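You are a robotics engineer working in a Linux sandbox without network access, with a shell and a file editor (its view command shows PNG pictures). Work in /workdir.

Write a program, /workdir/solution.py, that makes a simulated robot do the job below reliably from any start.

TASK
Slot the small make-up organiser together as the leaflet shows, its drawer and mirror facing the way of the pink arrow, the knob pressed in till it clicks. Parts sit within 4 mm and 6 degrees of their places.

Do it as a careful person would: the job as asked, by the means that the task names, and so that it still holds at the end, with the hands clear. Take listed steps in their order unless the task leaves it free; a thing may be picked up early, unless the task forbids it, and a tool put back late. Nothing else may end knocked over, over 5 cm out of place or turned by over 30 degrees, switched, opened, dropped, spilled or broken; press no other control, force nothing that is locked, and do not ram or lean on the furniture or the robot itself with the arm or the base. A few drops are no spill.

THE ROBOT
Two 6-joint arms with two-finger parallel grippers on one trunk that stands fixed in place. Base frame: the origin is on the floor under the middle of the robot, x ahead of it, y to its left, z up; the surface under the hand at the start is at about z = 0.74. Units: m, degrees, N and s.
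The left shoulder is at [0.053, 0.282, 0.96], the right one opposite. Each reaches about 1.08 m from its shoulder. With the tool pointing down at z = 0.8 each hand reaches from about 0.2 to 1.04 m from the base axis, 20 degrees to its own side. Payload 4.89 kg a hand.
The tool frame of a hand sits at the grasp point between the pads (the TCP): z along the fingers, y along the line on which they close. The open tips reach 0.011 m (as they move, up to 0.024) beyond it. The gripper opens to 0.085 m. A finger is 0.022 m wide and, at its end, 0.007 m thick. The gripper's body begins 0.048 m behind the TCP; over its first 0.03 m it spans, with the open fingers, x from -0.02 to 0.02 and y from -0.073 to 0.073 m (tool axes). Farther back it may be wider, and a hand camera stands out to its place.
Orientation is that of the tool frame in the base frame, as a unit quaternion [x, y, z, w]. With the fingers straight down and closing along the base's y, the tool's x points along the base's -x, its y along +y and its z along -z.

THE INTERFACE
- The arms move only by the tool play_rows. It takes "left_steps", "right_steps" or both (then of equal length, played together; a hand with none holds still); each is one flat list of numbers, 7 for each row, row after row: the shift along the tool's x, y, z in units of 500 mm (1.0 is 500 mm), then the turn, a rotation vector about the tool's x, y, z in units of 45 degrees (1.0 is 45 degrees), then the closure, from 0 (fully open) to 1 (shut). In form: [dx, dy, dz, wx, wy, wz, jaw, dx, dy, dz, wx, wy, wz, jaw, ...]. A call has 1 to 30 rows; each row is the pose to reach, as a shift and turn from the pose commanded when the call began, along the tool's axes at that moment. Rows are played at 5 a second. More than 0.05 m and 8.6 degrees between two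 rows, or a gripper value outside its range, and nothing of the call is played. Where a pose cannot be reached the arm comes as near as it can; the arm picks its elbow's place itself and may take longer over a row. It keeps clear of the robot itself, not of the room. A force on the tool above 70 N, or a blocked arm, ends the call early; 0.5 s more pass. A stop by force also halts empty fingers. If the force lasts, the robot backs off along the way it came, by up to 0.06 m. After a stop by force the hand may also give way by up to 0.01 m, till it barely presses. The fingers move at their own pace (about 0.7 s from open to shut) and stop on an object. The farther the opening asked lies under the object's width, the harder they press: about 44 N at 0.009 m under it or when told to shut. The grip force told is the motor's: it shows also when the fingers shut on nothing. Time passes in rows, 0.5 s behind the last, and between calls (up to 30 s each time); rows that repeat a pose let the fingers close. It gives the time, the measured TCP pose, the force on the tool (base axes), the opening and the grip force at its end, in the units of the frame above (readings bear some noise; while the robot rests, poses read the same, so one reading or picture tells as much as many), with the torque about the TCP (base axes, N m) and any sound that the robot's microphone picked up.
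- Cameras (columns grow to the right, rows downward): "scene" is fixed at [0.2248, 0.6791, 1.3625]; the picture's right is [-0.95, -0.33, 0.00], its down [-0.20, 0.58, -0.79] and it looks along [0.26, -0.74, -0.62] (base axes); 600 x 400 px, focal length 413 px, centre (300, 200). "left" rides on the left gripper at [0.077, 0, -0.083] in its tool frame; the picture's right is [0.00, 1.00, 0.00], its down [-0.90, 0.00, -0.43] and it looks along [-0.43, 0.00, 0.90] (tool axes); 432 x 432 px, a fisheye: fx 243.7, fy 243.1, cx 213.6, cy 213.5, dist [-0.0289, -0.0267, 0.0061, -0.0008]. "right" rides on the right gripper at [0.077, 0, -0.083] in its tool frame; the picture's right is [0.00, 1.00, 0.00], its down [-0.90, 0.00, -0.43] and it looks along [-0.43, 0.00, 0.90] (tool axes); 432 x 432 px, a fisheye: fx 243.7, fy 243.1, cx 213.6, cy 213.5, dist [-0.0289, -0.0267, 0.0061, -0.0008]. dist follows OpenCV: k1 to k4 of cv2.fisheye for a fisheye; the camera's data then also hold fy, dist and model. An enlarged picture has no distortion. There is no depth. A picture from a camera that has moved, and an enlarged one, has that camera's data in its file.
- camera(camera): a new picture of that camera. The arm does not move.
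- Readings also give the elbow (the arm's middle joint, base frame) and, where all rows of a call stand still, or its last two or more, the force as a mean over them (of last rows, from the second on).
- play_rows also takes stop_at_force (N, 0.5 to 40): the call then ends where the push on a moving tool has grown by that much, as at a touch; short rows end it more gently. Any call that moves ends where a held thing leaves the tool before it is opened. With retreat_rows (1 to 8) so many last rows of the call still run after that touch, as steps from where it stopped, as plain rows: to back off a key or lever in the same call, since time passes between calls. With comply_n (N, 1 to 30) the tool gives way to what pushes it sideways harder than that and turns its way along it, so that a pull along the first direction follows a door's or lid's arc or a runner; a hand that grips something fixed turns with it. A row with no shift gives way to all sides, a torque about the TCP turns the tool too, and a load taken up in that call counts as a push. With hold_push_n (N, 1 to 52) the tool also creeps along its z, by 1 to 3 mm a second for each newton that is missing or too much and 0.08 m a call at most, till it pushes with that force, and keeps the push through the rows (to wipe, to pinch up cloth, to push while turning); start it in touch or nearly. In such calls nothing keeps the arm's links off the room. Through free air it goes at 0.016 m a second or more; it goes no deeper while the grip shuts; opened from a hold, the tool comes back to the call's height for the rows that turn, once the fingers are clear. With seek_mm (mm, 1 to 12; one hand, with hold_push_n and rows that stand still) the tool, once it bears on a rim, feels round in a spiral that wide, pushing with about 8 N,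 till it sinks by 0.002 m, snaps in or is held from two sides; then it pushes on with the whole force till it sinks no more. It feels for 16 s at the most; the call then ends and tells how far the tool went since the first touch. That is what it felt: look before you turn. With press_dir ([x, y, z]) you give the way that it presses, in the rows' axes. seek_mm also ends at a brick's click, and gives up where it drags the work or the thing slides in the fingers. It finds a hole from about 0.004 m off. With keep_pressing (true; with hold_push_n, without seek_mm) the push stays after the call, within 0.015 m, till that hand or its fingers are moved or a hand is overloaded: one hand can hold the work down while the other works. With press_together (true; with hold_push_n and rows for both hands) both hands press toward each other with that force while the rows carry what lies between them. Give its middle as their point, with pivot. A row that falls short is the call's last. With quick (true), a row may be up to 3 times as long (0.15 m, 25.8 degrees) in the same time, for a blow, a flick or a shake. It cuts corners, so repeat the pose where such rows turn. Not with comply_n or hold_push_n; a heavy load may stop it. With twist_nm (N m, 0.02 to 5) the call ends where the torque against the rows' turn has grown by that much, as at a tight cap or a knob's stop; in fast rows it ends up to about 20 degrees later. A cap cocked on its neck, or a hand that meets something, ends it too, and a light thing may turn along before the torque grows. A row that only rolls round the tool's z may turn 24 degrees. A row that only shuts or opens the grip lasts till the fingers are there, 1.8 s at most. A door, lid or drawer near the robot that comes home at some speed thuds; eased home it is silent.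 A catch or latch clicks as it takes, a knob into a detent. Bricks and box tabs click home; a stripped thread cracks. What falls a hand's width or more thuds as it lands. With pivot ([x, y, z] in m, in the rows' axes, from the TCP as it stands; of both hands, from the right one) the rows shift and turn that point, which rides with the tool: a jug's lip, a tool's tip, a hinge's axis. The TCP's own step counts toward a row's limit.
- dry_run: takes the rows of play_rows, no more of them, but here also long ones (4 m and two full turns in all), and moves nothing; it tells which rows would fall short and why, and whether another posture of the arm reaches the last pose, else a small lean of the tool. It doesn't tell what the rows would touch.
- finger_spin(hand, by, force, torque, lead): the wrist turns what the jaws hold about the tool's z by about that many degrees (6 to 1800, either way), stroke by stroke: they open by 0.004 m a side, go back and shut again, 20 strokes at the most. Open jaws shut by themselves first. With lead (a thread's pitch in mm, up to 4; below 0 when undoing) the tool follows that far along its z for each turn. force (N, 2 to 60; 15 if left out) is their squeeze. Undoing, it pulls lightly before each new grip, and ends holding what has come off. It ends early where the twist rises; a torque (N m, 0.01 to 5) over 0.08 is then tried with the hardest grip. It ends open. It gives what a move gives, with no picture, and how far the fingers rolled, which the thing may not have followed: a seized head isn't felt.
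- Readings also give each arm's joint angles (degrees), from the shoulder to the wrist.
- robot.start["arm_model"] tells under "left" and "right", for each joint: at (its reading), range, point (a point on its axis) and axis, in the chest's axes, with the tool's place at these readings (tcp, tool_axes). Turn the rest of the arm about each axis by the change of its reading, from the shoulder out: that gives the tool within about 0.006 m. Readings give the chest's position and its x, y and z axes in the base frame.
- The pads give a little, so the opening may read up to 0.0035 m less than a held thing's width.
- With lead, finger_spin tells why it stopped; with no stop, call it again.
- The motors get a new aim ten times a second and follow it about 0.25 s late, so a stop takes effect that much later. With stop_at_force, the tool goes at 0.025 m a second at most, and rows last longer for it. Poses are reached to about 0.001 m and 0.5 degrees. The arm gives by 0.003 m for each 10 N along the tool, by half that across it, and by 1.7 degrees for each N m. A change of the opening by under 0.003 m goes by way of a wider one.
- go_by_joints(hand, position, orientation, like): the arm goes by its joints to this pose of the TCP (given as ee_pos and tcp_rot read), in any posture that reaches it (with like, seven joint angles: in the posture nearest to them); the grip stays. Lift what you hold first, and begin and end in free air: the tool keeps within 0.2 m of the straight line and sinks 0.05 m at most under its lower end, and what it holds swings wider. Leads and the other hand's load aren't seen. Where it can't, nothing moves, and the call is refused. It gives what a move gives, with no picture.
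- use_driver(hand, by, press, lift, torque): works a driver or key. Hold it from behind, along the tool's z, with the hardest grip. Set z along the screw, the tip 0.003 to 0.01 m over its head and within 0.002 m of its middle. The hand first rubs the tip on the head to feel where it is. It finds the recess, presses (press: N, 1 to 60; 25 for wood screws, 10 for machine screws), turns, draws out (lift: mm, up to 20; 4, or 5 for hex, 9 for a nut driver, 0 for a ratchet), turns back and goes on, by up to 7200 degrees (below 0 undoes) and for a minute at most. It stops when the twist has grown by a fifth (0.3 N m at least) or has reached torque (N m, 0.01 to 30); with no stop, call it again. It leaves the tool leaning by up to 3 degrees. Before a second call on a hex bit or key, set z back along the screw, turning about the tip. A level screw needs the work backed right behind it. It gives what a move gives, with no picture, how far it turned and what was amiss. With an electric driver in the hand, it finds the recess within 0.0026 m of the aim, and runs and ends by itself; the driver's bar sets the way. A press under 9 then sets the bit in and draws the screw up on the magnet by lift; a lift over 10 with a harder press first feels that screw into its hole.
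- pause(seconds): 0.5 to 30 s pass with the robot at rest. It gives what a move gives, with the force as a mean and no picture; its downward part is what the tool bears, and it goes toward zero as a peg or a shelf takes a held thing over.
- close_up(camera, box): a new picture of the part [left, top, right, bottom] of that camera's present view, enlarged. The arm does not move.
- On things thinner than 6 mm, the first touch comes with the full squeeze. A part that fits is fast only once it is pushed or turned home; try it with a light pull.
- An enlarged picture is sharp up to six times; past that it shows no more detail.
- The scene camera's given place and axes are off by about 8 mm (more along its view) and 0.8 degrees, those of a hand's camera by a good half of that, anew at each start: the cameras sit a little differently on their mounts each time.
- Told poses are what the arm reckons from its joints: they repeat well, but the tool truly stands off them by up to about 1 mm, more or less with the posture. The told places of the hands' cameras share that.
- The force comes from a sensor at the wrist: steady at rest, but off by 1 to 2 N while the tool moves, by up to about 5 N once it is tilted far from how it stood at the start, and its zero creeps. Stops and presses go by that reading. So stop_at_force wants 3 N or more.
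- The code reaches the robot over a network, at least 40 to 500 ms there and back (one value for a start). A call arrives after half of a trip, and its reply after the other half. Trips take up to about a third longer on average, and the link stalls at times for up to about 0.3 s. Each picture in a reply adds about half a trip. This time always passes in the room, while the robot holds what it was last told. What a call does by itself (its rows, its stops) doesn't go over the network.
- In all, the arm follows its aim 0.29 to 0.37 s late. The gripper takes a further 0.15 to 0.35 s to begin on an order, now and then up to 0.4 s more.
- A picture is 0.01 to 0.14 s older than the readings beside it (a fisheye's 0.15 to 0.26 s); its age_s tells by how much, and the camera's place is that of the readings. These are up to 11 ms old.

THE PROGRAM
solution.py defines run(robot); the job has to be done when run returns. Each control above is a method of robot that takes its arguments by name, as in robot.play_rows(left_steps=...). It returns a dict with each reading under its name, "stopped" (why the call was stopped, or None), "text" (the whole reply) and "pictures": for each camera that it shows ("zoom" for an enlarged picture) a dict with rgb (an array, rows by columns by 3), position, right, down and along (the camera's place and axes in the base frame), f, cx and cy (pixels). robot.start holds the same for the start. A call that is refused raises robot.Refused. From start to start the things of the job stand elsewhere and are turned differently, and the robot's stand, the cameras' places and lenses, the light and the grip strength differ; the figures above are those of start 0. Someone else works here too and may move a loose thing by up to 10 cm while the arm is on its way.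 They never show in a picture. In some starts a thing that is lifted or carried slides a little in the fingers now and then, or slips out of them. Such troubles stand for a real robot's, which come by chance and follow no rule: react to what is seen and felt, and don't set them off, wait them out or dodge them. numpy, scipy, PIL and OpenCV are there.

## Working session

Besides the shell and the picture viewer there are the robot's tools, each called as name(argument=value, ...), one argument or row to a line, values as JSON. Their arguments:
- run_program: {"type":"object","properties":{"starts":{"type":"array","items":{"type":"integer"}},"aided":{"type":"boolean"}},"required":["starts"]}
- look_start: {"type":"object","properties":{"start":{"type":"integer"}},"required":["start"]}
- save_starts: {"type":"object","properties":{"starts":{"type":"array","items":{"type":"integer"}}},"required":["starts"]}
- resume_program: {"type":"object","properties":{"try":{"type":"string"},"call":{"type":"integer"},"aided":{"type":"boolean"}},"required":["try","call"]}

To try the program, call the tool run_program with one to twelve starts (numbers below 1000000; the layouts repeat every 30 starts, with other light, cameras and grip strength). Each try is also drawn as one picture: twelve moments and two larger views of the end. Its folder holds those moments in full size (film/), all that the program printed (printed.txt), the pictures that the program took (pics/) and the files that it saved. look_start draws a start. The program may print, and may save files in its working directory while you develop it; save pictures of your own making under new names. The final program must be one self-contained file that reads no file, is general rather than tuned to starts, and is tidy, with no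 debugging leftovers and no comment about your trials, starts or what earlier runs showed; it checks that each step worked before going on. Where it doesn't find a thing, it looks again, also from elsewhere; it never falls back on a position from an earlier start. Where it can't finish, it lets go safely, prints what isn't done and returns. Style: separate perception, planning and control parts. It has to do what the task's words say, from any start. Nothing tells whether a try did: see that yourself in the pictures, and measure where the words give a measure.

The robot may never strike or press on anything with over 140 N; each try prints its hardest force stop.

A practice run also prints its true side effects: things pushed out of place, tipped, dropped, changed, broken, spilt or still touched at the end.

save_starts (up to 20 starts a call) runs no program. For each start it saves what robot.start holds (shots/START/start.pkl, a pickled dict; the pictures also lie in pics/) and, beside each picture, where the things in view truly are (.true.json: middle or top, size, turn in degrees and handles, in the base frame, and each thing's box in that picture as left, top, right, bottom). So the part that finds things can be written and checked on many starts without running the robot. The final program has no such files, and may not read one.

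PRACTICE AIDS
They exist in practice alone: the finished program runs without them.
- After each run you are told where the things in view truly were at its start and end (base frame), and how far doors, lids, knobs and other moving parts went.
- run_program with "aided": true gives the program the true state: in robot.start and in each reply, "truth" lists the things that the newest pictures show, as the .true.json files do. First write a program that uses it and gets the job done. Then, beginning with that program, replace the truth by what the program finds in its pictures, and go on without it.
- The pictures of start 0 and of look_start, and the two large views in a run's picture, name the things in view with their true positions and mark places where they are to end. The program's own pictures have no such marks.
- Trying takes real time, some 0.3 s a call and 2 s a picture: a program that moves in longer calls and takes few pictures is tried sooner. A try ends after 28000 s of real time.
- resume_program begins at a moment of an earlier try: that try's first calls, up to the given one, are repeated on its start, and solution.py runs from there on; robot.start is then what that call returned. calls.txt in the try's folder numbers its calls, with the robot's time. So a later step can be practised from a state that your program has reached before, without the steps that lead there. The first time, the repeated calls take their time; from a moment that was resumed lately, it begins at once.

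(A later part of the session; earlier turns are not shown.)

```bash
cd /workdir && cat src/50_job.py
```

```text
# =============================================================================
# The job: the leaflet's steps, each one checked and tried again if need be
# =============================================================================

ATTEMPTS = 6
SEATED = 2.5 * MM
KNOB_PUSHES = 16, 22, 28


class Job:
    def __init__(self, robot):
        self.scene = Scene()
        self.rig = Rig(robot, self.scene)
        self.lookout = Lookout(self.rig)

    def over_goal(self, part, height):
        """The tool pose that holds a part at a distance from its goal, along the way in."""
        return way_in(self.scene, part, height, self.rig.holding(part).sign) @ inverse(part.local)

    # ----- taking and letting go

    def reaches_goal(self, hand, part, grasp, *earlier):
        stops = [*earlier, *[way_in(self.scene, part, height, hand.sign) for height in (part.entry + HOVER / 2, 0)]]
        return self.rig.can_visit(hand, *[stop @ grasp.tool for stop in stops])

    def choose_grasp(self, part):
        """A hand and a grasp with which a part can be taken and set in its place, if there are any."""
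        goal = self.scene.floor.world @ part.goal
        for hand in self.rig.nearest_first(part.world):
            self.rig.stand_by(self.rig.other(hand))
            for grasp in ranked_grasps(self.scene, part, part.grasps, [part.world, goal], hand.sign):
                if part is self.scene.knob and not ranked_steadyings(self.scene, goal @ grasp.tool, -hand.sign):
                    continue
                if self.reaches_goal(hand, part, grasp, shift(-3 * MM) @ part.world):
                    return hand, grasp
        return None

    def choose_picking(self, part):
        """A hand and a grasp with which a part can be picked up at all."""
        for sign, grasp in ranked_pickings(self.scene, part)[:40]:
            hand, tool = self.rig.left if sign > 0 else self.rig.right, part.world @ grasp.tool
            self.rig.stand_by(self.rig.other(hand))
            if self.rig.can_visit(hand, backed_off(tool, STAND_OFF), tool):
                print("picking", hand.side, round(grasp.width * 1e3), fmt(tool @ DOWN), grasp.tool[:3, 2:].T * [[1], [1e3]])  #D
                return hand, grasp
        raise Trouble(f"the {part.name} cannot be got at")

    def take(self, hand, part, grasp):
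        self.rig.travel(hand, backed_off(part.world @ grasp.tool, STAND_OFF))
        self.lookout.before_grasp(hand, part)
        tool = part.world @ grasp.tool
        hand.move(backed_off(tool, STAND_OFF - 0.01), opening=grasp.width + PLAY, rest=3)
        if not hand.feel(tool) and gap(hand.tool.world, tool)[0] > 2 * MM:
            self.lookout.lose(part.parent or part)
        self.lookout.confirm(hand, part)
        hand.grip(0)
        print("grip", hand.side, grasp.flaw, hand.opening, hand.force, tw(tool, hand.tool.world))  #D
        if not hand.grips(grasp.width):
            hand.grip(grasp.width + PLAY)
            self.lookout.lose(part.parent or part)
        hand.hold(part, grasp)
        hand.move(backed_off(hand.aim, 0.04), step=0.01, rest=0)

    def let_go(self, hand, parent=None, play=10 * MM):
        hand.grip(hand.opening + play)
        if hand.load:
            hand.load.attach(parent)
        hand.load = None

    def leave(self, hand):
        hand.move(hand.aim @ shift(z=-0.035), step=0.012, rest=0)
        self.rig.rise(hand)

    def set_down(self, hand, tool=None):
        """Put a hand's load on the table, at a given tool pose or else on a free spot."""
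        if tool is None:
            foot = np.r_[hand.load.world[:2, 3], hand.load.points()[:, 2].min()]
            tools = (pose(spot - foot) @ hand.aim for spot in free_spots(self.scene, hand.load))
            tool = next((each for each in tools if self.rig.can_visit(hand, each)), shift(z=TABLE_Z - foot[2]) @ hand.aim)
        self.rig.travel(hand, shift(z=HOVER / 2) @ tool)
        hand.feel(tool, step=2 * MM)
        self.let_go(hand, play=5 * MM)
        hand.move(rest=8)
        self.leave(hand)

    # ----- passing a part from hand to hand

    def choose_handover(self, giver, taker):
        held = giver.grasp._replace(tool=inverse(giver.load.local))
        for grasp, frame in itertools.islice(handovers(self.scene, giver.load, held, giver.sign), 40):
            tool = frame @ grasp.tool
            if self.rig.can_visit(giver, frame @ held.tool) and taker.reaches(tool @ shift(z=-STAND_OFF), tool):
                return grasp, frame
        raise Trouble(f"the {giver.load.name} cannot be passed on")

    def hand_over(self, giver):
        part, taker = giver.load, self.rig.other(giver)
        self.rig.stand_by(taker)
        grasp, frame = self.choose_handover(giver, taker)
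        print("handover", giver.side, round(grasp.width * 1e3), fmt(frame @ inverse(part.local) @ DOWN), fmt(frame @ grasp.tool @ DOWN), grasp.tool[:3, 2:].T * [[1], [1e3]])  #D
        self.rig.travel(giver, frame @ inverse(part.local))
        self.rig.travel(taker, frame @ grasp.tool @ shift(z=-STAND_OFF))
        self.lookout.measure_load(giver)
        if not room_between(giver.grasp._replace(tool=inverse(part.local)), grasp):
            raise Trouble(f"the {part.name} has slid in the fingers")
        tool = part.world @ grasp.tool
        taker.move(tool @ shift(z=0.02 - STAND_OFF), opening=grasp.width + PLAY, rest=3)
        if taker.feel(tool):
            taker.grip(0)
        print("taken", taker.opening, taker.force, tw(tool, taker.tool.world))  #D
        leaver = giver if taker.asked_opening == 0 and taker.grips(grasp.width) else taker
        self.let_go(leaver)
        if leaver is giver:
            taker.hold(part, grasp)
        leaver.move(leaver.aim @ shift(z=-STAND_OFF), step=0.012, rest=0)
        self.rig.stand_by(leaver)

    def hold_upright(self, part):
        """Pass a part on until a hand has it the way it goes in; gives that hand."""
        for _ in range(ATTEMPTS):
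            hand = self.rig.holding(part)
            self.rig.stand_by(self.rig.other(hand))
            if (ranked_placing_grasps(self.scene, part, [hand.grasp], hand.sign)
                    and self.reaches_goal(hand, part, hand.grasp)):
                return hand
            self.hand_over(hand)
        raise Trouble(f"the {part.name} cannot be held upright")

    # ----- the parts that go in from above

    def slot_in(self, part):
        hand = self.hold_upright(part)
        self.rig.cross_over(hand, self.over_goal(part, part.entry + HOVER))
        hand.feel(self.over_goal(part, part.entry + HOVER))
        self.lookout.measure(hand)
        for _ in range(ATTEMPTS):
            height, aligned = self.progress(part)
            start = height + 5 * MM if aligned else max(height, part.entry + HOVER / 2)
            hand.move(shift(z=start - height + 2 * MM) @ hand.aim, self.over_goal(part, start), step=6 * MM)
            if aligned:
                self.lower(hand, part)
            self.lookout.measure(hand)
            height, still_aligned = self.progress(part)
            if aligned and still_aligned and height < SEATED:
                self.let_go(hand, self.scene.floor)
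                part.local = part.goal
                return self.leave(hand)
        raise Trouble(f"the {part.name} does not go in")

    def lower(self, hand, part):
        """Feel a part down its way in, and rub it off the rims on which it catches."""
        for rubs_left in (2, 1, 0):
            heights = [each for each in (0.075, 0.045, -4 * MM) if each < self.progress(part)[0]]
            hand.feel(*[self.over_goal(part, each) for each in heights], step=3 * MM)
            print("down", tw(self.scene.floor.world @ part.goal, part.world), "as was asked" in hand.heard, hand.force)  #D
            if self.progress(part)[0] < SEATED or not rubs_left:
                return
            hand.rub()
            print("rubbed", tw(self.scene.floor.world @ part.goal, part.world))  #D

    def progress(self, part):
        """A held part's height over its goal, and whether it is in line with the way in."""
        height = part.world[2, 3] - (self.scene.floor.world @ part.goal)[2, 3]
        distance, angle = gap(self.over_goal(part, height) @ part.local, part.world)
        return max(height, 0), distance < 2.5 * MM and angle < 2.5

    # ----- the knob

    def choose_tipping(self):
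        """A hand, a grasp and a last tool pose that lay the knob on its side in the open."""
        scene = self.scene
        for hand in self.rig.nearest_first(scene.knob.world):
            self.rig.stand_by(self.rig.other(hand))
            grasps = (grasp for grasp in ranked_tipping_grasps(scene, hand.sign)
                      if self.rig.can_visit(hand, shift(-3 * MM) @ scene.knob.world @ grasp.tool))
            for grasp, spot in itertools.product(itertools.islice(grasps, 1), free_spots(scene, scene.knob)):
                for tool in ranked_layings(scene, grasp, spot, hand.sign):
                    if self.rig.can_visit(hand, tool, retaking(scene, tool @ inverse(grasp.tool))):
                        return hand, grasp, tool
        raise Trouble("the knob cannot be got at")

    def lay_knob_down(self):
        """See to it that the knob lies on its side; gives the hand and the grasp that can then take it."""
        knob = self.scene.knob
        holder = self.rig.holding(knob)
        if holder:
            self.set_down(holder)
        for _ in range(ATTEMPTS):
            self.lookout.find_knob()
            lying = abs(knob.world[2, 2]) < 0.25 and knob.world[2, 3] < TABLE_Z + 12 * MM
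            choice = lying and self.choose_grasp(knob)
            if choice:
                return choice
            hand, grasp, tool = self.choose_tipping()
            print("lay", hand.side, fmt(knob.world @ grasp.tool @ DOWN), "->", fmt(tool @ DOWN), fmt(tool @ inverse(grasp.tool)))  #D
            self.take(hand, knob, grasp)
            self.set_down(hand, tool)
        raise Trouble("the knob does not stay on its side")

    def steady(self, hand, pressing):
        """Hold the organiser by its back."""
        back = self.scene.back
        grasps = ranked_steadyings(self.scene, pressing, hand.sign)
        grasp = next((each for each in grasps if self.rig.can_visit(hand, back.world @ each.tool)), None)
        if grasp is None:
            raise Trouble("the back is out of reach")
        self.rig.travel(hand, shift(z=0.07) @ back.world @ grasp.tool)
        self.lookout.track(hand, self.scene.floor)
        hand.move(shift(z=0.06) @ back.world @ grasp.tool, opening=grasp.width + PLAY, rest=3)
        if not hand.feel(back.world @ grasp.tool):
            self.lookout.lose(self.scene.floor)
        hand.grip(0)
        print("steady", grasp.flaw, hand.opening, hand.force, arms_apart(hand.aim, pressing, hand.sign))  #D
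        if not hand.grips(grasp.width):
            self.lookout.lose(self.scene.floor)

    def press_in(self, knob):
        hand = self.rig.holding(knob)
        other, start = self.rig.other(hand), knob.entry + HOVER / 2
        self.rig.stand_by(other)
        self.rig.cross_over(hand, self.over_goal(knob, start))
        self.lookout.measure(hand)
        self.steady(other, self.over_goal(knob, 0))
        self.rig.travel(hand, self.over_goal(knob, start))
        for force in KNOB_PUSHES:
            self.lookout.measure_hole(hand)
            hand.move(self.over_goal(knob, knob.entry + MM), step=4 * MM)
            if hand.press(-knob.world[:3, 2], force):
                break
            hand.move(pose(knob.world[:3, 2] * start) @ hand.aim, step=4 * MM)
        else:
            raise Trouble("the knob does not click")
        for each in (hand, other):
            self.let_go(each, self.scene.floor)
        self.scene.drawer.local, knob.local = DRAWER_SHUT, DRAWER_SHUT @ KNOB_SEAT
        for each in (other, hand):
            self.leave(each)

    # ----- the order of things

    def locate(self, part):
        """Search for the floor and for a part, if sight of them has been lost."""
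        scene, root = self.scene, part.parent or part
        if scene.floor in scene.unseen:
            self.lookout.find(scene.floor, sorted(self.rig.hands, key=lambda hand: hand.load is part))
        if root not in scene.unseen or part is scene.knob:
            return
        if not part.fallen:
            return self.lookout.find(root, self.rig.nearest_first(root.world))
        self.lookout.find_fallen(part)
        if np.less(gap(part.world, scene.floor.world @ part.goal), (2 * MM, 1.5)).all():
            part.parent, part.local = scene.floor, part.goal

    def add(self, part):
        is_knob = part is self.scene.knob
        self.locate(part)
        if part.parent is self.scene.floor:
            return
        if not self.rig.holding(part):
            choice = self.lay_knob_down() if is_knob else part.world[2, 2] > 0.99 and self.choose_grasp(part)
            hand, grasp = choice or self.choose_picking(part)
            self.take(hand, part, grasp)
        (self.press_in if is_knob else self.slot_in)(part)

    def back_off(self):
        """Free the hands that carry nothing, and lift both clear."""
        for hand in self.rig.hands:
            if hand.load:
                with contextlib.suppress(Trouble):
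                    hand.grip(0)
            if hand.has_dropped():
                self.scene.mark_fallen(hand.load)
                hand.load = None
            if not hand.load and hand.asked_opening == 0:
                self.let_go(hand)
        for hand in sorted(self.rig.hands, key=lambda each: -each.aim[2, 3]):
            self.rig.rise(hand)

    def attempt(self, step, *arguments):
        """Carry out a step, starting it afresh after any trouble."""
        for tries_left in reversed(range(ATTEMPTS)):
            try:
                return step(*arguments)
            except Trouble as trouble:
                if not tries_left:
                    raise
                print(f"Trying again: {trouble}.")
            with contextlib.suppress(Trouble):
                self.back_off()

    def assemble(self):
        self.attempt(self.lookout.survey)
        checkpoint(self, "survey")  #D
        self.attempt(self.lay_knob_down)
        for part in self.scene.parts:
            checkpoint(self, "next: " + part.name)  #D
            self.attempt(self.add, part)

    def withdraw(self):
        """Set down whatever is still held, and take both hands away from the work."""
        with contextlib.suppress(Trouble):
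            self.back_off()
        for hand in sorted(self.rig.hands, key=lambda each: each.load is not None):
            with contextlib.suppress(Trouble):
                if hand.load:
                    self.set_down(hand)
                self.rig.stand_by(hand)
```

```bash
cd /workdir && cat src/00_head.py src/10_parts.py src/15_scene.py
```

```text
"""Assemble the slot-together make-up organiser with a two-armed robot.

The parts are found by fitting their known shapes to the edges in the hand
cameras' pictures, and are put together in the order of the leaflet.
Lengths are metres (outlines: millimetres), angles degrees, poses 4x4 matrices.
"""
import collections
import contextlib
import functools
import itertools

import cv2
import numpy as np
from scipy.optimize import least_squares
from scipy.spatial import ConvexHull, KDTree
from scipy.spatial.transform import Rotation

MM = 0.001
X, Y, Z = np.eye(3)


# =============================================================================
# Geometry
# =============================================================================

def pose(position=(0.0, 0.0, 0.0), axes=None):
    result = np.eye(4)
    result[:3, 3] = position
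    if axes is not None:
        result[:3, :3] = axes
    return result


def shift(x=0.0, y=0.0, z=0.0):
    return pose((x, y, z))


def turn(axis, degrees):
    return pose(axes=Rotation.from_rotvec(np.asarray(axis) * degrees, degrees=True).as_matrix())


def inverse(frame):
    return pose(-frame[:3, :3].T @ frame[:3, 3], frame[:3, :3].T)


def apply(frame, points):
    return np.asarray(points) @ frame[:3, :3].T + frame[:3, 3]


def unit(vectors):
    return vectors / (np.linalg.norm(vectors, axis=-1, keepdims=True) + 1e-12)


def heading(frame):
    """Direction of the frame's x axis, seen from above."""
    return np.degrees(np.arctan2(frame[1, 0], frame[0, 0]))


def wrapped(degrees):
    return (degrees + 180) % 360 - 180


def motion(twist):
    """The pose for a shift (m) followed by a rotation vector (degrees)."""
    return pose(twist[:3], Rotation.from_rotvec(twist[3:], degrees=True).as_matrix())


def twist_between(start, end):
    """Shift and rotation vector, in the axes of start, that lead to end."""
    step = inverse(start) @ end
    return np.r_[step[:3, 3], Rotation.from_matrix(step[:3, :3]).as_rotvec(degrees=True)]


def gap(start, end):
    """Distance and angle between two poses."""
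    twist = twist_between(start, end)
    return np.linalg.norm(twist[:3]), np.linalg.norm(twist[3:])


def box_corners(low, high):
    return np.array(list(itertools.product(*zip(low, high))))


def cross2(a, b):
    return a[..., 0] * b[..., 1] - a[..., 1] * b[..., 0]


def anticlockwise(polygon):
    polygon = np.asarray(polygon, float)
    return polygon if cross2(polygon, np.roll(polygon, -1, 0)).sum() > 0 else polygon[::-1]


def rectangle(x0, y0, x1, y1):
    return [(x0, y0), (x1, y0), (x1, y1), (x0, y1)]


def ellipse(x, y, radius_x, radius_y, corners=24):
    angles = np.linspace(0, 2 * np.pi, corners, endpoint=False)
    return np.c_[x + radius_x * np.cos(angles), y + radius_y * np.sin(angles)]


def mirrored(half):
    """The outline that is symmetric about x = 0, from its right half."""
    return list(half) + [(-x, y) for x, y in reversed(half)]


class Slab:
    """An outline (mm) in a frame's xy plane, given a thickness about that plane."""

    def __init__(self, outline, thickness, frame, holes=(), marks=()):
        self.frame = frame
        self.half = thickness * MM / 2
        self.loops = [anticlockwise(outline) * MM] + [anticlockwise(h)[::-1] * MM for h in holes]
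        self.marks = [anticlockwise(mark) * MM for mark in marks]
        self.starts = np.vstack(self.loops)
        self.sides = np.vstack([np.roll(loop, -1, 0) - loop for loop in self.loops])
        self.low = np.r_[self.starts.min(0), -self.half]
        self.high = np.r_[self.starts.max(0), self.half]

    def covers(self, flat):
        """Which points of the slab's plane lie within its outline."""
        offset = flat[:, None] - self.starts
        spans = (offset[..., 1] >= 0) != (offset[..., 1] >= self.sides[:, 1])
        left = cross2(self.sides, offset) * self.sides[:, 1] > 0
        return (spans & left).sum(1) % 2 == 1

    def contains(self, points):
        local = apply(inverse(self.frame), points)
        inside = ((local > self.low) & (local < self.high)).all(1)
        inside[inside] = self.covers(local[inside, :2])
        return inside

    def blocks(self, points, ends):
        """Which of the sight lines from points to ends pass through the slab."""
        back = inverse(self.frame)
        start = apply(back, points)
        way = apply(back, ends) - start + 1e-12
        bounds = (np.array([self.low, self.high])[:, None] - start) / way
        enter = np.maximum(bounds.min(0).max(1), 0)
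        leave = np.minimum(bounds.max(0).min(1), 1)
        blocked = enter < leave
        if blocked.any():
            first = (start + way * enter[:, None])[blocked, :2]
            chord = (way * (leave - enter)[:, None])[blocked, None, :2]
            offset = self.starts - first[:, None]
            slant = cross2(chord, self.sides) + 1e-18
            on_chord, on_side = cross2(offset, self.sides) / slant, cross2(offset, chord) / slant
            cuts = (np.abs(on_chord - 0.5) < 0.5) & (np.abs(on_side - 0.5) <= 0.5)
            blocked[blocked] = cuts.any(1) | self.covers(first + chord[:, 0] / 2)
        return blocked

    def edges(self, spacing):
        """Edge samples as rows of (point, direction, the two adjoining faces' normals)."""
        rows = []

        def add(start, end, first, second):
            length = np.linalg.norm(end - start)
            count = max(1, int(round(length / spacing)))
            for share in (np.arange(count) + 0.5) / count:
                rows.append([start + share * (end - start), (end - start) / length, first, second])

        for loop in self.loops:
            corners = np.c_[loop, np.zeros(len(loop))]
            normals = np.cross(unit(np.roll(corners, -1, 0) - corners), Z)
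            for k, (start, end) in enumerate(zip(corners, np.roll(corners, -1, 0))):
                for face in (Z, -Z):
                    add(start + face * self.half, end + face * self.half, face, normals[k])
                if normals[k] @ normals[k - 1] < 0.9:
                    add(start - Z * self.half, start + Z * self.half, normals[k - 1], normals[k])
        for mark in self.marks:
            corners = np.c_[mark, np.full(len(mark), self.half)]
            for start, end in zip(corners, np.roll(corners, -1, 0)):
                add(start, end, Z, Z)
        rows = np.array(rows) @ self.frame[:3, :3].T
        rows[:, 0] += self.frame[:3, 3]
        return rows

    def filling(self, spacing):
        """Points spread over the slab's surface."""
        xs, ys, zs = [np.linspace(a, b, max(2, round((b - a) / spacing) + 1)) for a, b in zip(self.low, self.high)]
        flat = np.array(list(itertools.product(xs, ys)))
        rim = np.vstack([np.linspace(start, start + side, int(np.hypot(*side) / spacing) + 1, endpoint=False)
                         for start, side in zip(self.starts, self.sides)])
        layers = [(rim, z) for z in zs] + [(flat[self.covers(flat)], z) for z in zs[[0, -1]]]
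        return apply(self.frame, np.vstack([np.c_[layer, np.full(len(layer), z)] for layer, z in layers]))


def block(low, high):
    """An axis-aligned box between two corners (mm)."""
    return Slab(rectangle(*low[:2], *high[:2]), abs(high[2] - low[2]),
                shift(z=(low[2] + high[2]) / 2 * MM))


class Shape:
    """A rigid body made of slabs."""

    def __init__(self, slabs, spacing=3 * MM):
        self.slabs = slabs
        self.edges = np.vstack([slab.edges(spacing) for slab in slabs])
        self.low, self.high = self.edges[:, 0].min(0), self.edges[:, 0].max(0)
        self.corners = box_corners(self.low, self.high)

    def blocks(self, points, ends):
        blocked = np.zeros(len(points), bool)
        for slab in self.slabs:
            blocked |= slab.blocks(points, ends)
        return blocked

    def contour(self, eye):
        """Points and directions of the edges that face an eye."""
        points, directions, first, second = self.edges.transpose(1, 0, 2)
        sight = unit(eye - points)
        facing = np.c_[(first * sight).sum(1), (second * sight).sum(1)]
        grazed = (facing.min(1) > 0) & (facing.min(1) < 0.12)
        keep = (facing.max(1) > 0) & ~grazed
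        return points[keep], directions[keep]

    @functools.lru_cache(None)
    def filling(self, spacing):
        return np.vstack([slab.filling(spacing) for slab in self.slabs])


class Turned:
    """A body of revolution about z, from (radius, height) points in mm."""

    def __init__(self, profile):
        self.radii, self.heights = np.array(profile, float).T * MM
        self.low = np.r_[[-self.radii.max()] * 2, self.heights[0]]
        self.high = np.r_[[self.radii.max()] * 2, self.heights[-1]]
        self.corners = box_corners(self.low, self.high)

    def rings(self, count):
        return np.dstack([np.multiply.outer(self.radii, ellipse(0, 0, 1, 1, count)),
                          np.repeat(self.heights[:, None], count, 1)])

    def meets(self, points, ways, distances):
        probes = points[:, None] + ways[:, None] * distances[:, None]
        radii = np.interp(probes[..., 2], self.heights, self.radii, 0, 0)
        return (np.linalg.norm(probes[..., :2], axis=2) < radii - 0.1 * MM).any(1)

    def blocks(self, points, ends):
        ways = unit(ends - points)
        ahead = np.maximum(((self.low + self.high) / 2 - points)[:, None] @ ways[..., None] - 15 * MM, 0)
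        return self.meets(points + ways * ahead[:, 0], ways, np.arange(0, 30, 0.6) * MM)

    def contour(self, eye):
        """Points and directions on the silhouette."""
        points = [self.rings(28).reshape(-1, 3)]
        directions = [unit(np.cross(Z, points[0]))]
        bearing, distance = np.arctan2(eye[1], eye[0]), np.hypot(eye[0], eye[1]) + 1e-9
        for height in np.arange(self.heights[0] + 0.5 * MM, self.heights[-1], MM):
            radius, above = np.interp([height, height + 1e-5], self.heights, self.radii)
            slope = (above - radius) / 1e-5
            cosine = (radius + slope * (eye[2] - height)) / distance
            for angle in bearing + np.array([-1, 1]) * np.arccos(cosine) if abs(cosine) < 1 else ():
                outward = np.array([np.cos(angle), np.sin(angle), 0])
                points.append([outward * radius + Z * height])
                directions.append([unit(outward * slope + Z)])
        points, directions = np.vstack(points), np.vstack(directions)
        keep = ~self.meets(points, unit(eye - points), np.arange(-24, 24, 0.3) * MM)
        return points[keep], directions[keep]

    def filling(self, spacing):
        return self.rings(max(6, int(2 * np.pi * self.radii.max() / spacing))).reshape(-1, 3)


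class Node:
    """A frame that rides on a parent frame, optionally carrying a shape."""

    def __init__(self, local, parent=None, shape=None, colour=None, name=""):
        self.local, self.parent = local, parent
        self.shape, self.colour, self.name = shape, colour, name

    @property
    def world(self):
        return self.local if self.parent is None else self.parent.world @ self.local

    def rides_on(self, other):
        return self is other or (self.parent is not None and self.parent.rides_on(other))

    def attach(self, parent):
        """Change the parent and stay in place."""
        self.local = self.world if parent is None else inverse(parent.world) @ self.world
        self.parent = parent

    def corners(self):
        return apply(self.world, self.shape.corners)

    def points(self, spacing=3 * MM):
        return apply(self.world, self.shape.filling(spacing))


# =============================================================================
# The parts, and their places on the organiser's floor
# (floor frame: x along it, y away from the pink arrow, z up from its top face)
# =============================================================================

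TABLE_Z = 0.74
PANEL = 5
FLOOR_THICKNESS = 10 * MM
UPRIGHT = turn(X, 90)
TALL_X, LOW_X, POCKET_X = 42.5, 107.5, 75
FRONT_Y, BACK_Y, MAST_Y = -54, 57, 19
HOLE_Z = 22
KNOB_WIDTH = 15


def panel(outline, marks=()):
    """A panel standing in its own xz plane; marks are on the face towards -y."""
    return Shape([Slab(outline, PANEL, UPRIGHT, marks=marks)])


def tab(middle):
    return [(middle + x, z) for x, z in ((-12, 0), (-12, -6.4), (-10.4, -8), (10.4, -8), (12, -6.4), (12, 0))]


def notch(middle, top, bottom, width=5.8):
    half = [(width / 2 + 1.8, top), (width / 2, top - 1.8), (width / 2, bottom)]
    return [(middle + x, z) for x, z in mirrored(half)]


def wall(rear_top, front_top):
    return panel([(-65, 0)] + tab(-32) + tab(30) + [(65, 0), (65, 77), (64, 78)] + notch(BACK_Y, 78, 42)
                 + rear_top + notch(0, 78, 55.7) + [(-8, 78), (-12, 73), (-13.7, 56)]
                 + front_top + notch(FRONT_Y, 56, 35.6) + [(-62, 56), (-65, 53)])


def pocket_panel(shoulder, top):
    return panel(mirrored(tab(0)[3:] + [(25.6, 0), (29.6, 8), (29.6, shoulder), (35, shoulder)] + top))


def floor_shape():
    slots = [rectangle(side * x - 2.8, y - 12.3, side * x + 2.8, y + 12.3)
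             for side in (-1, 1) for x in (TALL_X, LOW_X) for y in (-32, 30)]
    slots += [rectangle(side * POCKET_X - 12.3, y - 2.8, side * POCKET_X + 12.3, y + 2.8)
              for side in (-1, 1) for y in (FRONT_Y, 0)]
    arrow = [(-10, -57.3), (10, -57.3), (0, -68)]
    return Shape([Slab(rectangle(-120, -70, 120, 70), 10, shift(z=-5 * MM), slots, [arrow])], 4 * MM)


FLOOR = floor_shape()
LOW_SIDE = wall([], [])
TALL_WALL = wall(notch(42, 78, 46, 10.8) + [(31, 78), (31, 137.5), (28.5, 140)] + notch(MAST_Y, 140, 126)
                 + [(9.5, 140), (7, 137.5), (7, 78)], notch(-31.2, 56, 46, 20.8))
DIVIDER = pocket_panel(56, [(35, 78)])
POCKET_FRONT = pocket_panel(36, [(35, 56), (17, 56), (10, 48)])
BACK = panel(mirrored([(x + dx, z) for x in (TALL_X, LOW_X) for dx, z in
                       ((-5.7, 0), (-2.9, 4.5), (-2.9, 42.4), (2.9, 42.4), (2.9, 4.5), (5.7, 0))]
                      + [(119, 0), (119, 78), (110, 87), (60, 96)]))
MIRROR = panel(mirrored([(13, 0), (25.7, 7), (35.2, 19), (37.7, 31), (48.5, 31), (48.5, 45), (34, 45),
                         (31.3, 67), (12.5, 56)]), marks=[ellipse(0, 27.5, 31, 23.2)])
COVER = Shape([Slab(mirrored([(39.4, -59.5), (39.4, -35.7), (44.8, -35.7), (44.8, -15.7), (39.4, -15.7),
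                              (39.4, 42.5), (44.8, 42.5), (44.8, 52.5), (39.4, 52.5), (39.4, 59.5)]),
                    PANEL, shift(z=2.5 * MM))])
DRAWER = Shape([Slab(mirrored([(35.5, 55.7), (35.5, -54.5), (39, -54.5), (39, 59.2)]), 41.4, shift(z=20.7 * MM)),
                block((-35.5, -54.5, 0), (35.5, 55.7, 3))])
DRAWER_FRONT = panel(rectangle(-39, 0, 39, 43.5), marks=[ellipse(0, HOLE_Z, 2.9, 2.9, 12)])
KNOB = Turned([(1.2, -16.6), (2.3, -15), (2.3, -12.01), (6, -12), (6, -11), (3.3, -9.5), (3.3, -5.5), (7.5, -4),
               (7.5, 4), (5, 5.5), (1, 6.1)])
HOLDER = Shape([Slab(rectangle(-25, -25, 25, 25), 12, shift(z=6 * MM), marks=[ellipse(0, 0, 3.5, 3.5, 12)])])
BACKDROP = Shape([Slab(rectangle(0, -300, 340, 300), 2, turn(Y, -56))], 10 * MM)


def rack(length, depth, height, grooves):
    ribs = [block((-length / 2, y + side * 3.05, 6), (length / 2, y + side * 8.8, height))
            for y in grooves for side in (-1, 1)]
    return Shape([block((-length / 2, -depth / 2, 0), (length / 2, depth / 2, 6))] + ribs, 8 * MM)


def finger_reach(opening):
    """How far the finger tips stand beyond the TCP."""
    return np.sqrt(0.0575 ** 2 - (opening / 2 - 0.0057) ** 2) - 0.0334


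@functools.lru_cache(None)
def gripper(opening, margin=0):
    """The hand's shape in the tool frame, grown by a margin (mm) except at the pads."""
    inner, tip = opening / 2 / MM, finger_reach(opening) / MM
    knuckle, knuckle_z = 65 + 0.19 * inner + margin, -62 - 0.55 * inner
    across = pose(axes=np.c_[Y, Z, X])
    slabs = []
    for side in (-1, 1):
        for width, outline in (
                (22, rectangle(inner, tip - 38, inner + 7, tip)),
                (16 + 2 * margin, rectangle(inner + 7, tip - 42, inner + 14 + margin, tip - 6 + margin / 2)),
                (38 + 2 * margin, [(inner + 1, tip - 43), (inner + 24, tip - 40 + margin),
                                   (inner + 33 + margin, tip - 48 + margin), (knuckle, knuckle_z + margin),
                                   (knuckle, knuckle_z - 12 - margin), (35, -95), (5, -80)])):
            slabs.append(Slab([(side * y, z) for y, z in outline], width, across))
    for low, high in (((-30, -38, -90), (30, 38, -64)), ((-57, -20, -102), (-35, 20, -64)),
                      ((64, -17, -120), (103, 17, -78)), ((30, -8, -125), (70, 8, -102))):
        slabs.append(block(np.array(low) - margin, np.array(high) + margin))
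    slabs.append(Slab(ellipse(0, 0, 41 + margin, 41 + margin, 8), 215 + 2 * margin, shift(z=-192 * MM)))
    return Shape(slabs, 20 * MM)


DOWN, LYING = turn(Y, 180), turn(Y, 90)
PAD_HALF_WIDTH = 11 * MM
HOVER = 25 * MM

Grasp = collections.namedtuple("Grasp", "tool width flaw")


def from_above(x, y, z, width=PANEL, flips=(0, 180), leans=(0, -12, 12, -24, 24)):
    """Tool poses, in a part's frame, that hold it across y with the finger tips at a point (mm)."""
    return [Grasp(shift(x * MM, y * MM, z * MM) @ DOWN @ turn(Z, flip) @ turn(Y, lean)
                  @ shift(z=-finger_reach(width * MM) - PAD_HALF_WIDTH * np.tan(np.radians(abs(lean)))),
                  width * MM, abs(lean) / 10)
            for lean in leans for flip in flips]


def place(x, y, z=0, angle=0):
    return shift(x * MM, y * MM, z * MM) @ turn(Z, angle)


DRAWER_SHUT = place(0, -5)
KNOB_SEAT = place(0, -71.5, HOLE_Z, -90) @ LYING


class Part(Node):
    """A part, its goal on the floor, and the height (mm) over it and the slant with which it meets others."""

    def __init__(self, name, shape, colour, grasps, goal, entry, slant=0):
        super().__init__(shift(z=TABLE_Z), None, shape, colour, name)
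        self.grasps, self.goal, self.entry, self.slant = grasps, goal, entry * MM, slant
        self.fallen = None


class Scene:
    """All things of the job, where they are believed to be."""

    def __init__(self):
        sides = (("first", 1), ("second", -1))
        tall = [Part(f"{which} tall wall", TALL_WALL, "white", from_above(MAST_Y, 0, 108),
                     place(side * TALL_X, 0, angle=90), 8) for which, side in sides]
        low = [Part(f"{which} low side", LOW_SIDE, "white", from_above(-15, 0, 42),
                    place(side * LOW_X, 0, angle=90), 8) for which, side in sides]
        dividers = [Part(f"{which} divider", DIVIDER, "lilac", from_above(0, 0, 59),
                         place(-side * POCKET_X, 0), 86) for which, side in sides]
        fronts = [Part(f"{which} pocket front", POCKET_FRONT, "pink", from_above(0, 0, 27),
                       place(-side * POCKET_X, FRONT_Y), 64) for which, side in sides]
        self.back = Part("back", BACK, "pink", from_above(0, 0, 68), place(0, BACK_Y), 78)
        self.drawer = Part("drawer", DRAWER, "white", from_above(0, -57, 16), place(0, -7), 140)
        sideways = [grasp._replace(tool=inverse(LYING) @ grasp.tool)
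                    for grasp in from_above(4, 0, -6, KNOB_WIDTH, (180,), (-12, 0))]
        self.knob = Part("knob", KNOB, "gold", sideways, self.drawer.goal @ KNOB_SEAT, 5)
        self.cover = Part("cover", COVER, "lilac", from_above(0, -8.5, 7, KNOB_WIDTH), place(0, -6.1, 46), 105, 21)
        self.mirror = Part("mirror", MIRROR, "white", from_above(0, 0, 36), place(0, MAST_Y, 91.3), 49)
        self.parts = [*tall, *low, *dividers, *fronts, self.back, self.drawer, self.knob, self.cover, self.mirror]

        self.floor = Node(shift(z=TABLE_Z + FLOOR_THICKNESS), None, FLOOR, "white", "floor")
        self.holder = Node(shift(z=TABLE_Z), None, HOLDER, "wood", "knob holder")
        self.drawer_front = Node(place(0, -57), self.drawer, DRAWER_FRONT, "pink", "drawer front")
        handle = Node(place(0, -8.5, 16.6), self.cover, KNOB, "gold", "handle")
        self.things = [self.floor, self.holder, self.drawer_front, handle, *self.parts]
        self.racks = [self._rack("wide rack", (136, 160, 28), 40, [*low, *tall]),
                      self._rack("narrow rack", (84, 192, 28), 38, [self.mirror, *fronts[::-1], *dividers[::-1]]),
                      self._rack("long rack", (180, 40, 23), 0, [self.back])]
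        self.unseen = set(self.things)

    def _rack(self, name, size, pitch, panels):
        grooves = (np.arange(len(panels)) - (len(panels) - 1) / 2) * pitch
        stand = Node(shift(z=TABLE_Z), None, rack(*size, grooves), "wood", name)
        for part, groove in zip(panels, grooves):
            part.parent, part.local = stand, shift(0, groove * MM, 6 * MM - part.shape.low[2])
        self.things.append(stand)
        return stand

    def group(self, root):
        """The things that ride on a node."""
        return [thing for thing in self.things if thing.rides_on(root)]

    def others(self, *roots):
        """The things that have been found and ride on none of these nodes."""
        return [thing for thing in self.things
                if thing not in self.unseen and not any(thing.rides_on(root) for root in roots)]

    def leaflet(self):
        """The slope behind the long rack that the leaflet fills."""
        rear = self.racks[2].corners()
        return Node(shift(rear[:, 0].max() + 0.01, rear[:, 1].mean(), TABLE_Z), None, BACKDROP)

    def cloud(self, *roots):
        """Points on the leaflet and on all things but these."""
        return np.vstack([thing.points() for thing in self.others(*roots)] + [self.leaflet().points(0.015)])

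    def ceiling(self, *roots):
        """A height that is clear of all things but these."""
        return HOVER + max(thing.corners()[:, 2].max() for thing in self.things
                           if not any(thing.rides_on(root) for root in roots))

    def mark_fallen(self, part):
        """Note the pose straight under a part as the likeliest one for it."""
        part.attach(None)
        part.local = part.fallen = shift(z=TABLE_Z + 6 * MM - part.corners()[:, 2].min()) @ part.local
        self.unseen.update(self.group(part))

    def corners(self, root):
        return np.vstack([thing.corners() for thing in self.group(root)])
```

```bash
cd /workdir && cat src/40_control.py src/45_lookout.py
```

```text
# =============================================================================
# Control: one hand with its camera
# =============================================================================

MOST_ROWS = 30
TOUCH = 5
RUB = 1.3 * MM


class Trouble(Exception):
    """A step has not worked."""


class Hand:
    """Moves one arm, and keeps its commanded pose (aim) and its measured pose (tool)."""

    def __init__(self, robot, side, sign):
        self.robot, self.side, self.sign = robot, side, sign
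        self.tool = Node(pose(), name=f"{side} hand")
        self._read(robot.start)
        self.aim, self.asked_opening = self.tool.local, WIDEST
        self.lens = robot.start["pictures"][side]
        self.mount = inverse(self.tool.local) @ camera_pose(self.lens)
        self.grey = self.load = self.grasp = None

    def _read(self, reply):
        axes = Rotation.from_quat(reply[f"{self.side}_tcp_rot"]).as_matrix()
        self.tool.local = pose(reply[f"{self.side}_ee_pos"], axes)
        self.opening = reply[f"{self.side}_opening"]
        self.force = np.array(reply[f"{self.side}_force"])
        self.tool.shape = gripper(round(min(self.opening, WIDEST), 3))
        self.reply = reply  #D

    def _rows(self, poses):
        rows, last = [], np.zeros(3)
        for each in poses:
            way, swing = np.split(twist_between(self.aim, each), 2)
            last = min(swing, swing - 360 * unit(swing), key=lambda option: np.linalg.norm(option - last))
            rows += [*way / 0.5, *last / 45, 1 - self.asked_opening / WIDEST]
        return {f"{self.side}_steps": [float(value) for value in rows]}

    def _poses(self, waypoints, step):
        return [each for start, end in zip([self.aim, *waypoints], waypoints)
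                for each in row_poses(start, end, self.sign, step)]

    def reaches(self, *waypoints):
        legs = [row_poses(start, end, self.sign, 1.0) for start, end in zip([self.aim, *waypoints], waypoints)]
        try:
            reply = self.robot.dry_run(**self._rows([each for leg in legs for each in leg[::-10][::-1]]))
        except self.robot.Refused:
            return False
        if "fall short" in reply["text"]: print("   dry", [fmt(w @ DOWN) for w in waypoints if w[2, 3] < .9], reply["text"][:150])  #D
        return "fall short" not in reply["text"]

    def move(self, *waypoints, step=ROW_SHIFT, opening=None, rest=1, **options):
        """Go through the waypoints; False if a touch that was asked for ended the move."""
        if opening is not None:
            self.asked_opening = min(opening, WIDEST)
        poses = self._poses(waypoints or [self.aim], step)
        poses += poses[-1:] * rest
        self.heard = ""  #D
        return all(self._play(poses[first:first + MOST_ROWS], options) for first in range(0, len(poses), MOST_ROWS))

    def _play(self, poses, options):
        reply = self.robot.play_rows(**self._rows(poses), **options)
        self._read(reply)
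        self.heard += reply["text"]  #D
        touched = "as was asked" in (reply["stopped"] or "")
        failed = not touched and (reply["stopped"] or "out of reach" in reply["text"])
        if touched:
            self.aim = nearest_along([self.aim, *poses], self.tool.local)
        elif failed or "hold_push_n" in options:
            self.aim = self.tool.local
        elif options or gap(self.aim, poses[-1])[0] < 2 * MM:
            self.aim = poses[-1]
        else:
            self.aim = poses[-1] @ motion(0.5 * twist_between(poses[-1], self.tool.local))
        if self.has_dropped():
            raise Trouble(f"the {self.load.name} has slipped out of the fingers")
        if failed:
            raise Trouble(f"the {self.side} arm did not get where it was sent")
        return not touched

    def feel(self, *waypoints, step=5 * MM):
        """Go gently; False if the hand or its load touches something on the way."""
        return self.move(*waypoints, step=step, stop_at_force=TOUCH)

    def rub(self):
        """Circle a little while bearing down lightly, so that a part on a rim finds its slot."""
        angles = np.linspace(0, 4 * np.pi, 17)
        circle = [shift(RUB * np.cos(angle), RUB * np.sin(angle)) @ self.aim for angle in angles]
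        self.move(*circle, self.aim, hold_push_n=TOUCH, press_dir=(-self.aim[2, :3]).tolist())
        print("rub", [l for l in self.reply["text"].splitlines() if ":" not in l[:22] or "heard" in l or "stopped" in l], self.force)  #D

    def press(self, way, force):
        """Push along a direction, feeling round for a hole; True if something snaps in."""
        reply = self.robot.play_rows(**self._rows([self.aim] * 5), hold_push_n=force, seek_mm=4,
                                     press_dir=(way @ self.aim[:3, :3]).tolist())
        self._read(reply)
        self.aim = self.tool.local
        print("press", [l for l in reply["text"].splitlines() if ":" not in l[:22] or "heard" in l or "stopped" in l], self.force)  #D
        return "snap" in reply["text"]

    def grip(self, opening):
        self.move(opening=opening, rest=2)

    def grips(self, width):
        return abs(self.opening - width) < min(0.3 * width, 5 * MM)

    def hold(self, part, grasp):
        self.load, self.grasp = part, grasp
        part.parent, part.local = self.tool, inverse(grasp.tool)

    def has_dropped(self):
        return self.load and self.asked_opening == 0 and self.opening < 0.6 * self.grasp.width

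    def picture(self):
        return View(self.robot.camera(camera=self.side)["pictures"][self.side], Node(self.tool.local @ self.mount))

    def close_up(self, points, border=6):
        """An enlarged picture of the part of the camera's view that holds the points."""
        camera = Node(self.tool.local @ self.mount)
        limit = len(self.lens["rgb"])
        pixels = np.clip(project(self.lens, apply(inverse(camera.world), points)), 0, limit)
        size = np.clip(np.ptp(pixels, axis=0).max() + 2 * border, limit / 7, 0.85 * limit)
        corner = np.clip((pixels.min(0) + pixels.max(0) - size) / 2, 0, limit - size)
        reply = self.robot.close_up(camera=self.side, box=np.r_[corner, corner + size].round(1).tolist())
        return View(reply["pictures"]["zoom"], camera)


class Rig:
    """Both hands, and their ways over the things on the table."""

    def __init__(self, robot, scene):
        self.scene = scene
        self.left, self.right = self.hands = Hand(robot, "left", 1), Hand(robot, "right", -1)

    def other(self, hand):
        return self.right if hand is self.left else self.left

    def holding(self, part):
        return next((hand for hand in self.hands if hand.load is part), None)

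    def nearest_first(self, frame):
        return self.hands if frame[1, 3] > self.scene.floor.world[1, 3] / 2 else self.hands[::-1]

    def crossing(self, hand, target):
        """The two poses between which a hand passes over everything on its way to a target."""
        outline = [apply(inverse(hand.tool.world), thing.corners()) for thing in self.scene.group(hand.tool)]
        ceiling = self.scene.ceiling(self.left.tool, self.right.tool)
        return route(hand.aim, target, hand.sign, np.vstack([gripper(0).filling(0.01), *outline]), ceiling)

    def rise(self, hand):
        above = self.crossing(hand, hand.aim)[0]
        if gap(hand.aim, above)[0] > MM:
            hand.move(above, step=0.02, rest=0)

    def cross_over(self, hand, target):
        up, over = self.crossing(hand, target)
        if hand.load is None and hand.asked_opening < WIDEST:
            self.rise(hand)
        hand.move(up, over, opening=None if hand.load else WIDEST)

    def travel(self, hand, target):
        self.cross_over(hand, target)
        if gap(hand.aim, target)[0] > 2 * MM and not hand.feel(target):
            raise Trouble(f"the {hand.side} hand met something on its way down")

    def can_visit(self, hand, *targets):
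        """Whether a hand could come down on each of these poses in turn."""
        stops = [(self.crossing(hand, target)[1], target) for target in targets]
        return hand.reaches(*[each for above, target in stops for each in (above, target, above)][:-1])

    def go_to_any(self, hand, targets):
        """Take a hand to the first of some poses that it reaches; False if there is none."""
        for target in targets:
            if np.less(gap(hand.aim, target), (0.02, 3)).all():
                return True
            if self.can_visit(hand, target):
                self.travel(hand, target)
                return True
        return False

    def stand_by(self, hand):
        """Take a hand to its post beside the work, from where it watches the floor."""
        middle = apply(self.scene.floor.world, 0.05 * Z)
        self.go_to_any(hand, [viewpoint(hand.mount, middle, 0.52, -yaw * hand.sign, 27, 27) for yaw in (125, 105, 85)])


# =============================================================================
# Control: taking the cameras to where they see the things
# =============================================================================

WORK_AREA = (0.2, -0.42), (0.78, 0.45)
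OUTLOOKS = (0.09, 0.2), (0.0, 0.16), (0.18, 0.28)
GOOD_FIT = 0.55


class Lookout:
    """Keeps the scene up to date."""

    def __init__(self, rig):
        self.rig, self.scene = rig, rig.scene
        self.depth_doubt = 5

    def screens(self):
        return self.scene.others() + [hand.tool for hand in self.rig.hands]

    def _fit(self, view, root, room):
        return fit_on_table(view, self.scene.group(root), root, self.screens(), room, self.depth_doubt)

    def lose(self, root):
        self.scene.unseen.update(self.scene.group(root))
        raise Trouble(f"the {root.name} is not where it was")

    def outlooks(self, hands):
        """Wide views of the table from one place after another, each with the hand that took it."""
        middle = np.array([0.46, 0.0]) if self.depth_doubt else self.scene.floor.world[:2, 3]
        for (ahead, aside), hand in itertools.product(OUTLOOKS, hands):
            target, other = tool_pose((*middle + (ahead, hand.sign * aside), 1.1), 0, 12 * Y), self.rig.other(hand)
            if np.linalg.norm((other.aim - target)[:2, 3]) < 0.3:
                self.rig.go_to_any(other, [shift(y=0.42 * other.sign) @ target])
            if self.rig.go_to_any(hand, [target]):
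                view = hand.picture()
                hand.grey = table_colour(view) if hand.grey is None else hand.grey
                yield hand, view

    def find(self, root, hands):
        """Search the table for a group of things."""
        items = self.scene.group(root)
        self.scene.unseen.update(items)
        for hand, view in self.outlooks(hands):
            before, finds = root.local, []
            guess = shift(*(view.camera.world - root.world)[:2, 3]) @ root.world
            search = ColourSearch(view, hand.grey, root, items, self.scene.others())
            for score, root.local in search.places(guess, *WORK_AREA):
                finds.append((score + self._fit(view, root, 8), score, root.local))
            _, score, root.local = max(finds, key=lambda found: found[0])
            agreement = self._fit(hand.close_up(self.scene.corners(root)), root, 10)
            print("search", hand.side, root.name, round(score, 2), round(agreement, 2), fmt(root.world), [round(f[0], 2) for f in finds])  #D
            if score > 0.3 and agreement > GOOD_FIT:
                self.scene.unseen.difference_update(items)
                return
            root.local = before
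        raise Trouble(f"the {root.name} is nowhere to be seen")

    def track(self, hand, root):
        """Look again at a group on the table."""
        before = root.local
        view = hand.close_up(self.scene.corners(root), 15)
        agreement = self._fit(view, root, 15)
        print("track", root.name, round(agreement, 2), tw(before, root.local)[[0, 1, 5]])  #D
        if agreement < GOOD_FIT:
            root.local = before
            self.lose(root)
        return view

    def calibrate(self, hand):
        """Find how the camera sits on the hand by viewing the floor with the wrist turned three ways."""
        floor, sightings = self.scene.floor, []
        self.rig.stand_by(self.rig.other(hand))
        for yaw in (70, -10, -90):
            self.rig.go_to_any(hand, [viewpoint(hand.mount, floor.world[:3, 3], 0.3, yaw * hand.sign, 0, slant)
                                      for slant in (15, 5)])
            view = hand.close_up(floor.corners(), 14)
            sweep([view], [floor], view.camera, slack(25, 25), [hand.tool], 4 * MM)
            Fit([view], [floor], {view.camera: slack(10, 10, 20, 0.1, 0.1, 0.5)}, [hand.tool], (10, 6, 3))
            fit = Fit([view], [floor], {view.camera: slack(10, 10, 20, 1, 1, 1)}, [hand.tool])
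            print("  cal", round(fit.agreement(), 2))  #D
            if fit.agreement() < GOOD_FIT:
                return False
            sightings.append((hand.tool.world, inverse(view.camera.world) @ floor.world))
        mount, found, miss = solve_mount(hand.mount, floor.world, sightings)
        if miss < 8:
            hand.mount, floor.local = mount, found
        return miss < 8

    def survey(self):
        """Calibrate both cameras and find everything but the knob."""
        scene, (left, right) = self.scene, self.rig.hands
        for hand in sorted(self.rig.hands, key=lambda each: each.sign * each.aim[1, 3]):
            self.rig.travel(hand, tool_pose((0.55, hand.sign * 0.2, 1.1), 0, 12 * Y))
        self.find(scene.floor, (right, left))
        for hands in ((right, left), (left, right)):
            for _ in range(3):
                if self.calibrate(hands[0]):
                    break
                self.find(scene.floor, hands)
            else:
                raise Trouble("the cameras could not be calibrated")
        self.depth_doubt = 0
        for root in (scene.racks[0], scene.cover):
            self.find(root, (left, right))
        for root in (*scene.racks[1:], scene.drawer, scene.holder):
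            self.find(root, (right, left))

    def inspect_knob(self):
        """View the knob from two sides to learn how it lies; False if it is not there."""
        knob, views, used = self.scene.knob, [], []
        hand, other = self.rig.nearest_first(knob.world)
        self.rig.stand_by(other)
        for tool in knob_viewpoints(self.scene, hand.mount, hand.sign):
            if len(used) < 2 and all(55 < gap(tool, each)[1] for each in used) and self.rig.go_to_any(hand, [tool]):
                used.append(tool)
                views.append(hand.close_up(knob.corners(), 25))
        found = bool(views) and fit_knob(views, hand.grey, self.scene, self.screens()) > GOOD_FIT
        (self.scene.unseen.discard if found else self.scene.unseen.add)(knob)
        return found

    def find_knob(self):
        knob = self.scene.knob
        if knob not in self.scene.unseen and self.inspect_knob():
            return
        for hand, view in self.outlooks(self.rig.hands[::-1]):
            for knob.local in gold_specks(view, hand.grey, self.scene)[:2]:
                if self.inspect_knob():
                    return
        raise Trouble("the knob is nowhere to be seen")

    def find_fallen(self, part):
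        """View the spot where a part fell from all round, and then the spots about it."""
        middle = apply(part.fallen, part.shape.corners).mean(0)
        for offset in [(0, 0), *ellipse(0, 0, 0.15, 0.2, 4)]:
            spot = np.r_[np.clip(middle[:2] + offset, (0.3, -0.4), (0.62, 0.4)), TABLE_Z + 0.03]
            hand, other = self.rig.nearest_first(pose(spot))
            self.rig.stand_by(other)
            rim = spot + np.pad(ellipse(0, 0, 0.16, 0.16), ((0, 0), (0, 1)))
            views = [hand.close_up(rim) for yaw in (-135, -67, 0, 67, 135)
                     if self.rig.go_to_any(hand, [viewpoint(hand.mount, spot, 0.42, yaw, 0, 25)])]
            if len(views) > 1:
                self.track_knocked(views[len(views) // 2], spot)
                if fit_fallen(views, hand.grey, self.scene, part, spot):
                    return self.scene.unseen.difference_update(self.scene.group(part))
            part.local = part.fallen
        raise Trouble(f"the {part.name} is nowhere to be seen")

    def track_knocked(self, view, spot):
        """Look again at the things near a spot, which a fall may have shifted."""
        for thing in self.scene.others():
            if thing.parent is None and np.linalg.norm(thing.world[:2, 3] - spot[:2]) < 0.2:
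                before = thing.local
                if self._fit(view, thing, 15) < GOOD_FIT:
                    thing.local = before
                print("knocked", thing.name, tw(before, thing.local)[[0, 1, 5]])  #D

    def track_knob(self, hand):
        knob = self.scene.knob
        view, stand = hand.close_up(knob.corners(), 25), Node(pose(knob.world[:3, 3]))
        before = knob.local  #D
        knob.attach(stand)
        fit = Fit([view], [knob], {stand: slack(2, 2)}, self.screens())
        knob.attach(None)
        print("knob track", round(fit.clearness(), 2), tw(before, knob.local))  #D
        if fit.clearness() < 0.35:
            self.lose(knob)

    def track_in_rack(self, hand, part):
        fit = Fit([self.track(hand, part.parent)], [part], {part: slack(2, 0.5, 0, 1, 0, 0.5)}, self.screens())
        print("in rack", round(fit.agreement(), 2), round(fit.clearness(), 2))  #D
        if fit.clearness() < 0.5:
            self.scene.mark_fallen(part)
            raise Trouble(f"the {part.name} is not in its rack")

    def confirm(self, hand, part):
        """Make sure that a part has not been moved away while a hand came nearer."""
        root = part.parent or part
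        view = hand.close_up(self.scene.corners(root), 15)
        fit = Fit([view], self.scene.group(root), {view.camera: slack(0.5, 0.5, 0.5)}, self.screens(), (2, 1.2))
        print("between", round(fit.agreement(), 2), round(fit.clearness(), 2), round(fit.evidence(0.5)))  #D
        if fit.agreement() < 0.4 and fit.evidence(0.5) < -4:
            self.lose(root)

    def before_grasp(self, hand, part):
        """Refine the place of a part under a hand."""
        if part is self.scene.knob:
            self.track_knob(hand)
        elif part.fallen is not None:
            self.confirm(hand, part)
        elif part.parent:
            self.track_in_rack(hand, part)
        else:
            self.track(hand, part)

    def measure_load(self, hand):
        """Refine how a part sits in a hand that offers it to the other one."""
        part, held = hand.load, self.scene.group(hand.load)
        views = [each.close_up(self.scene.corners(part), 25) for each in (self.rig.other(hand), hand)]
        hold = Node(shift(z=0.012), hand.tool)
        before = part.local  #D
        part.attach(hold)
        search = functools.partial(sweep, views, held, hold, slack(15, 0, 25, about_y=20), self.screens())
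        fit = best_fit(views, held, {hold: slack(3, 1, 3, 1, 3, 1), views[0].camera: slack(1, 1, 1)},
                       self.screens(), search)
        part.attach(hand.tool)
        print("load", [round(fit.agreement(view), 2) for view in views], tw(before, part.local), (fit.state[6:9]))  #D

    def measure(self, hand):
        """Refine the places of the organiser and of the part that a hand holds over it."""
        scene, part, other = self.scene, hand.load, self.rig.other(hand)
        seat = apply(scene.floor.world, part.goal[:3, 3] + box_corners((-0.07, -0.06, 0), (0.07, 0.06, 0)))
        own = hand.close_up(np.vstack([seat, part.corners()[::2]]))
        side, detail = other.close_up(scene.corners(scene.floor)), other.close_up(scene.corners(part), 14)
        detail.camera, hold = side.camera, Node(shift(z=0.012), hand.tool)
        before = scene.floor.local
        before_part = part.local  #D
        part.attach(hold)
        agreement = fit_over_floor(own, side, detail, scene, hold, self.screens())
        part.attach(hand.tool)
        print("measure floor", tw(before, scene.floor.world)[[0, 1, 2, 5]], "part", tw(before_part, part.local), "miss", tw(scene.floor.world @ part.goal, part.world))  #D
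        if agreement < GOOD_FIT:
            scene.floor.local = before
            self.lose(scene.floor)

    def measure_hole(self, hand):
        """Refine the places of the drawer and of the knob that a hand holds before it."""
        scene, drawer, knob = self.scene, self.scene.drawer, self.scene.knob
        view = hand.close_up(np.vstack([scene.drawer_front.corners(), knob.corners()]), 20)
        items, before = scene.group(scene.floor), scene.floor.local
        search = functools.partial(sweep, [view], items, scene.floor, slack(5, 5, about_z=2.5), self.screens())
        fit = best_fit([view], items, {scene.floor: slack(2, 2, 0.5, 0, 0, 1), drawer: slack(0.5, 1.5, 0, 0, 0, 0.3)},
                       self.screens() + [knob], search)
        held = knob.local  #D
        knob_fit = Fit([view], [knob], {knob: slack(2, 0.3, 0.5, 0.1, 0.5)}, self.screens())
        knob.goal = drawer.local @ KNOB_SEAT
        print("hole", round(fit.agreement(), 2), round(knob_fit.agreement(), 2), "floor", tw(before, scene.floor.world), "drawer", tw(drawer.goal, drawer.local), "knob", tw(held, knob.local), "miss", tw(scene.floor.world @ knob.goal, knob.world))  #D
```

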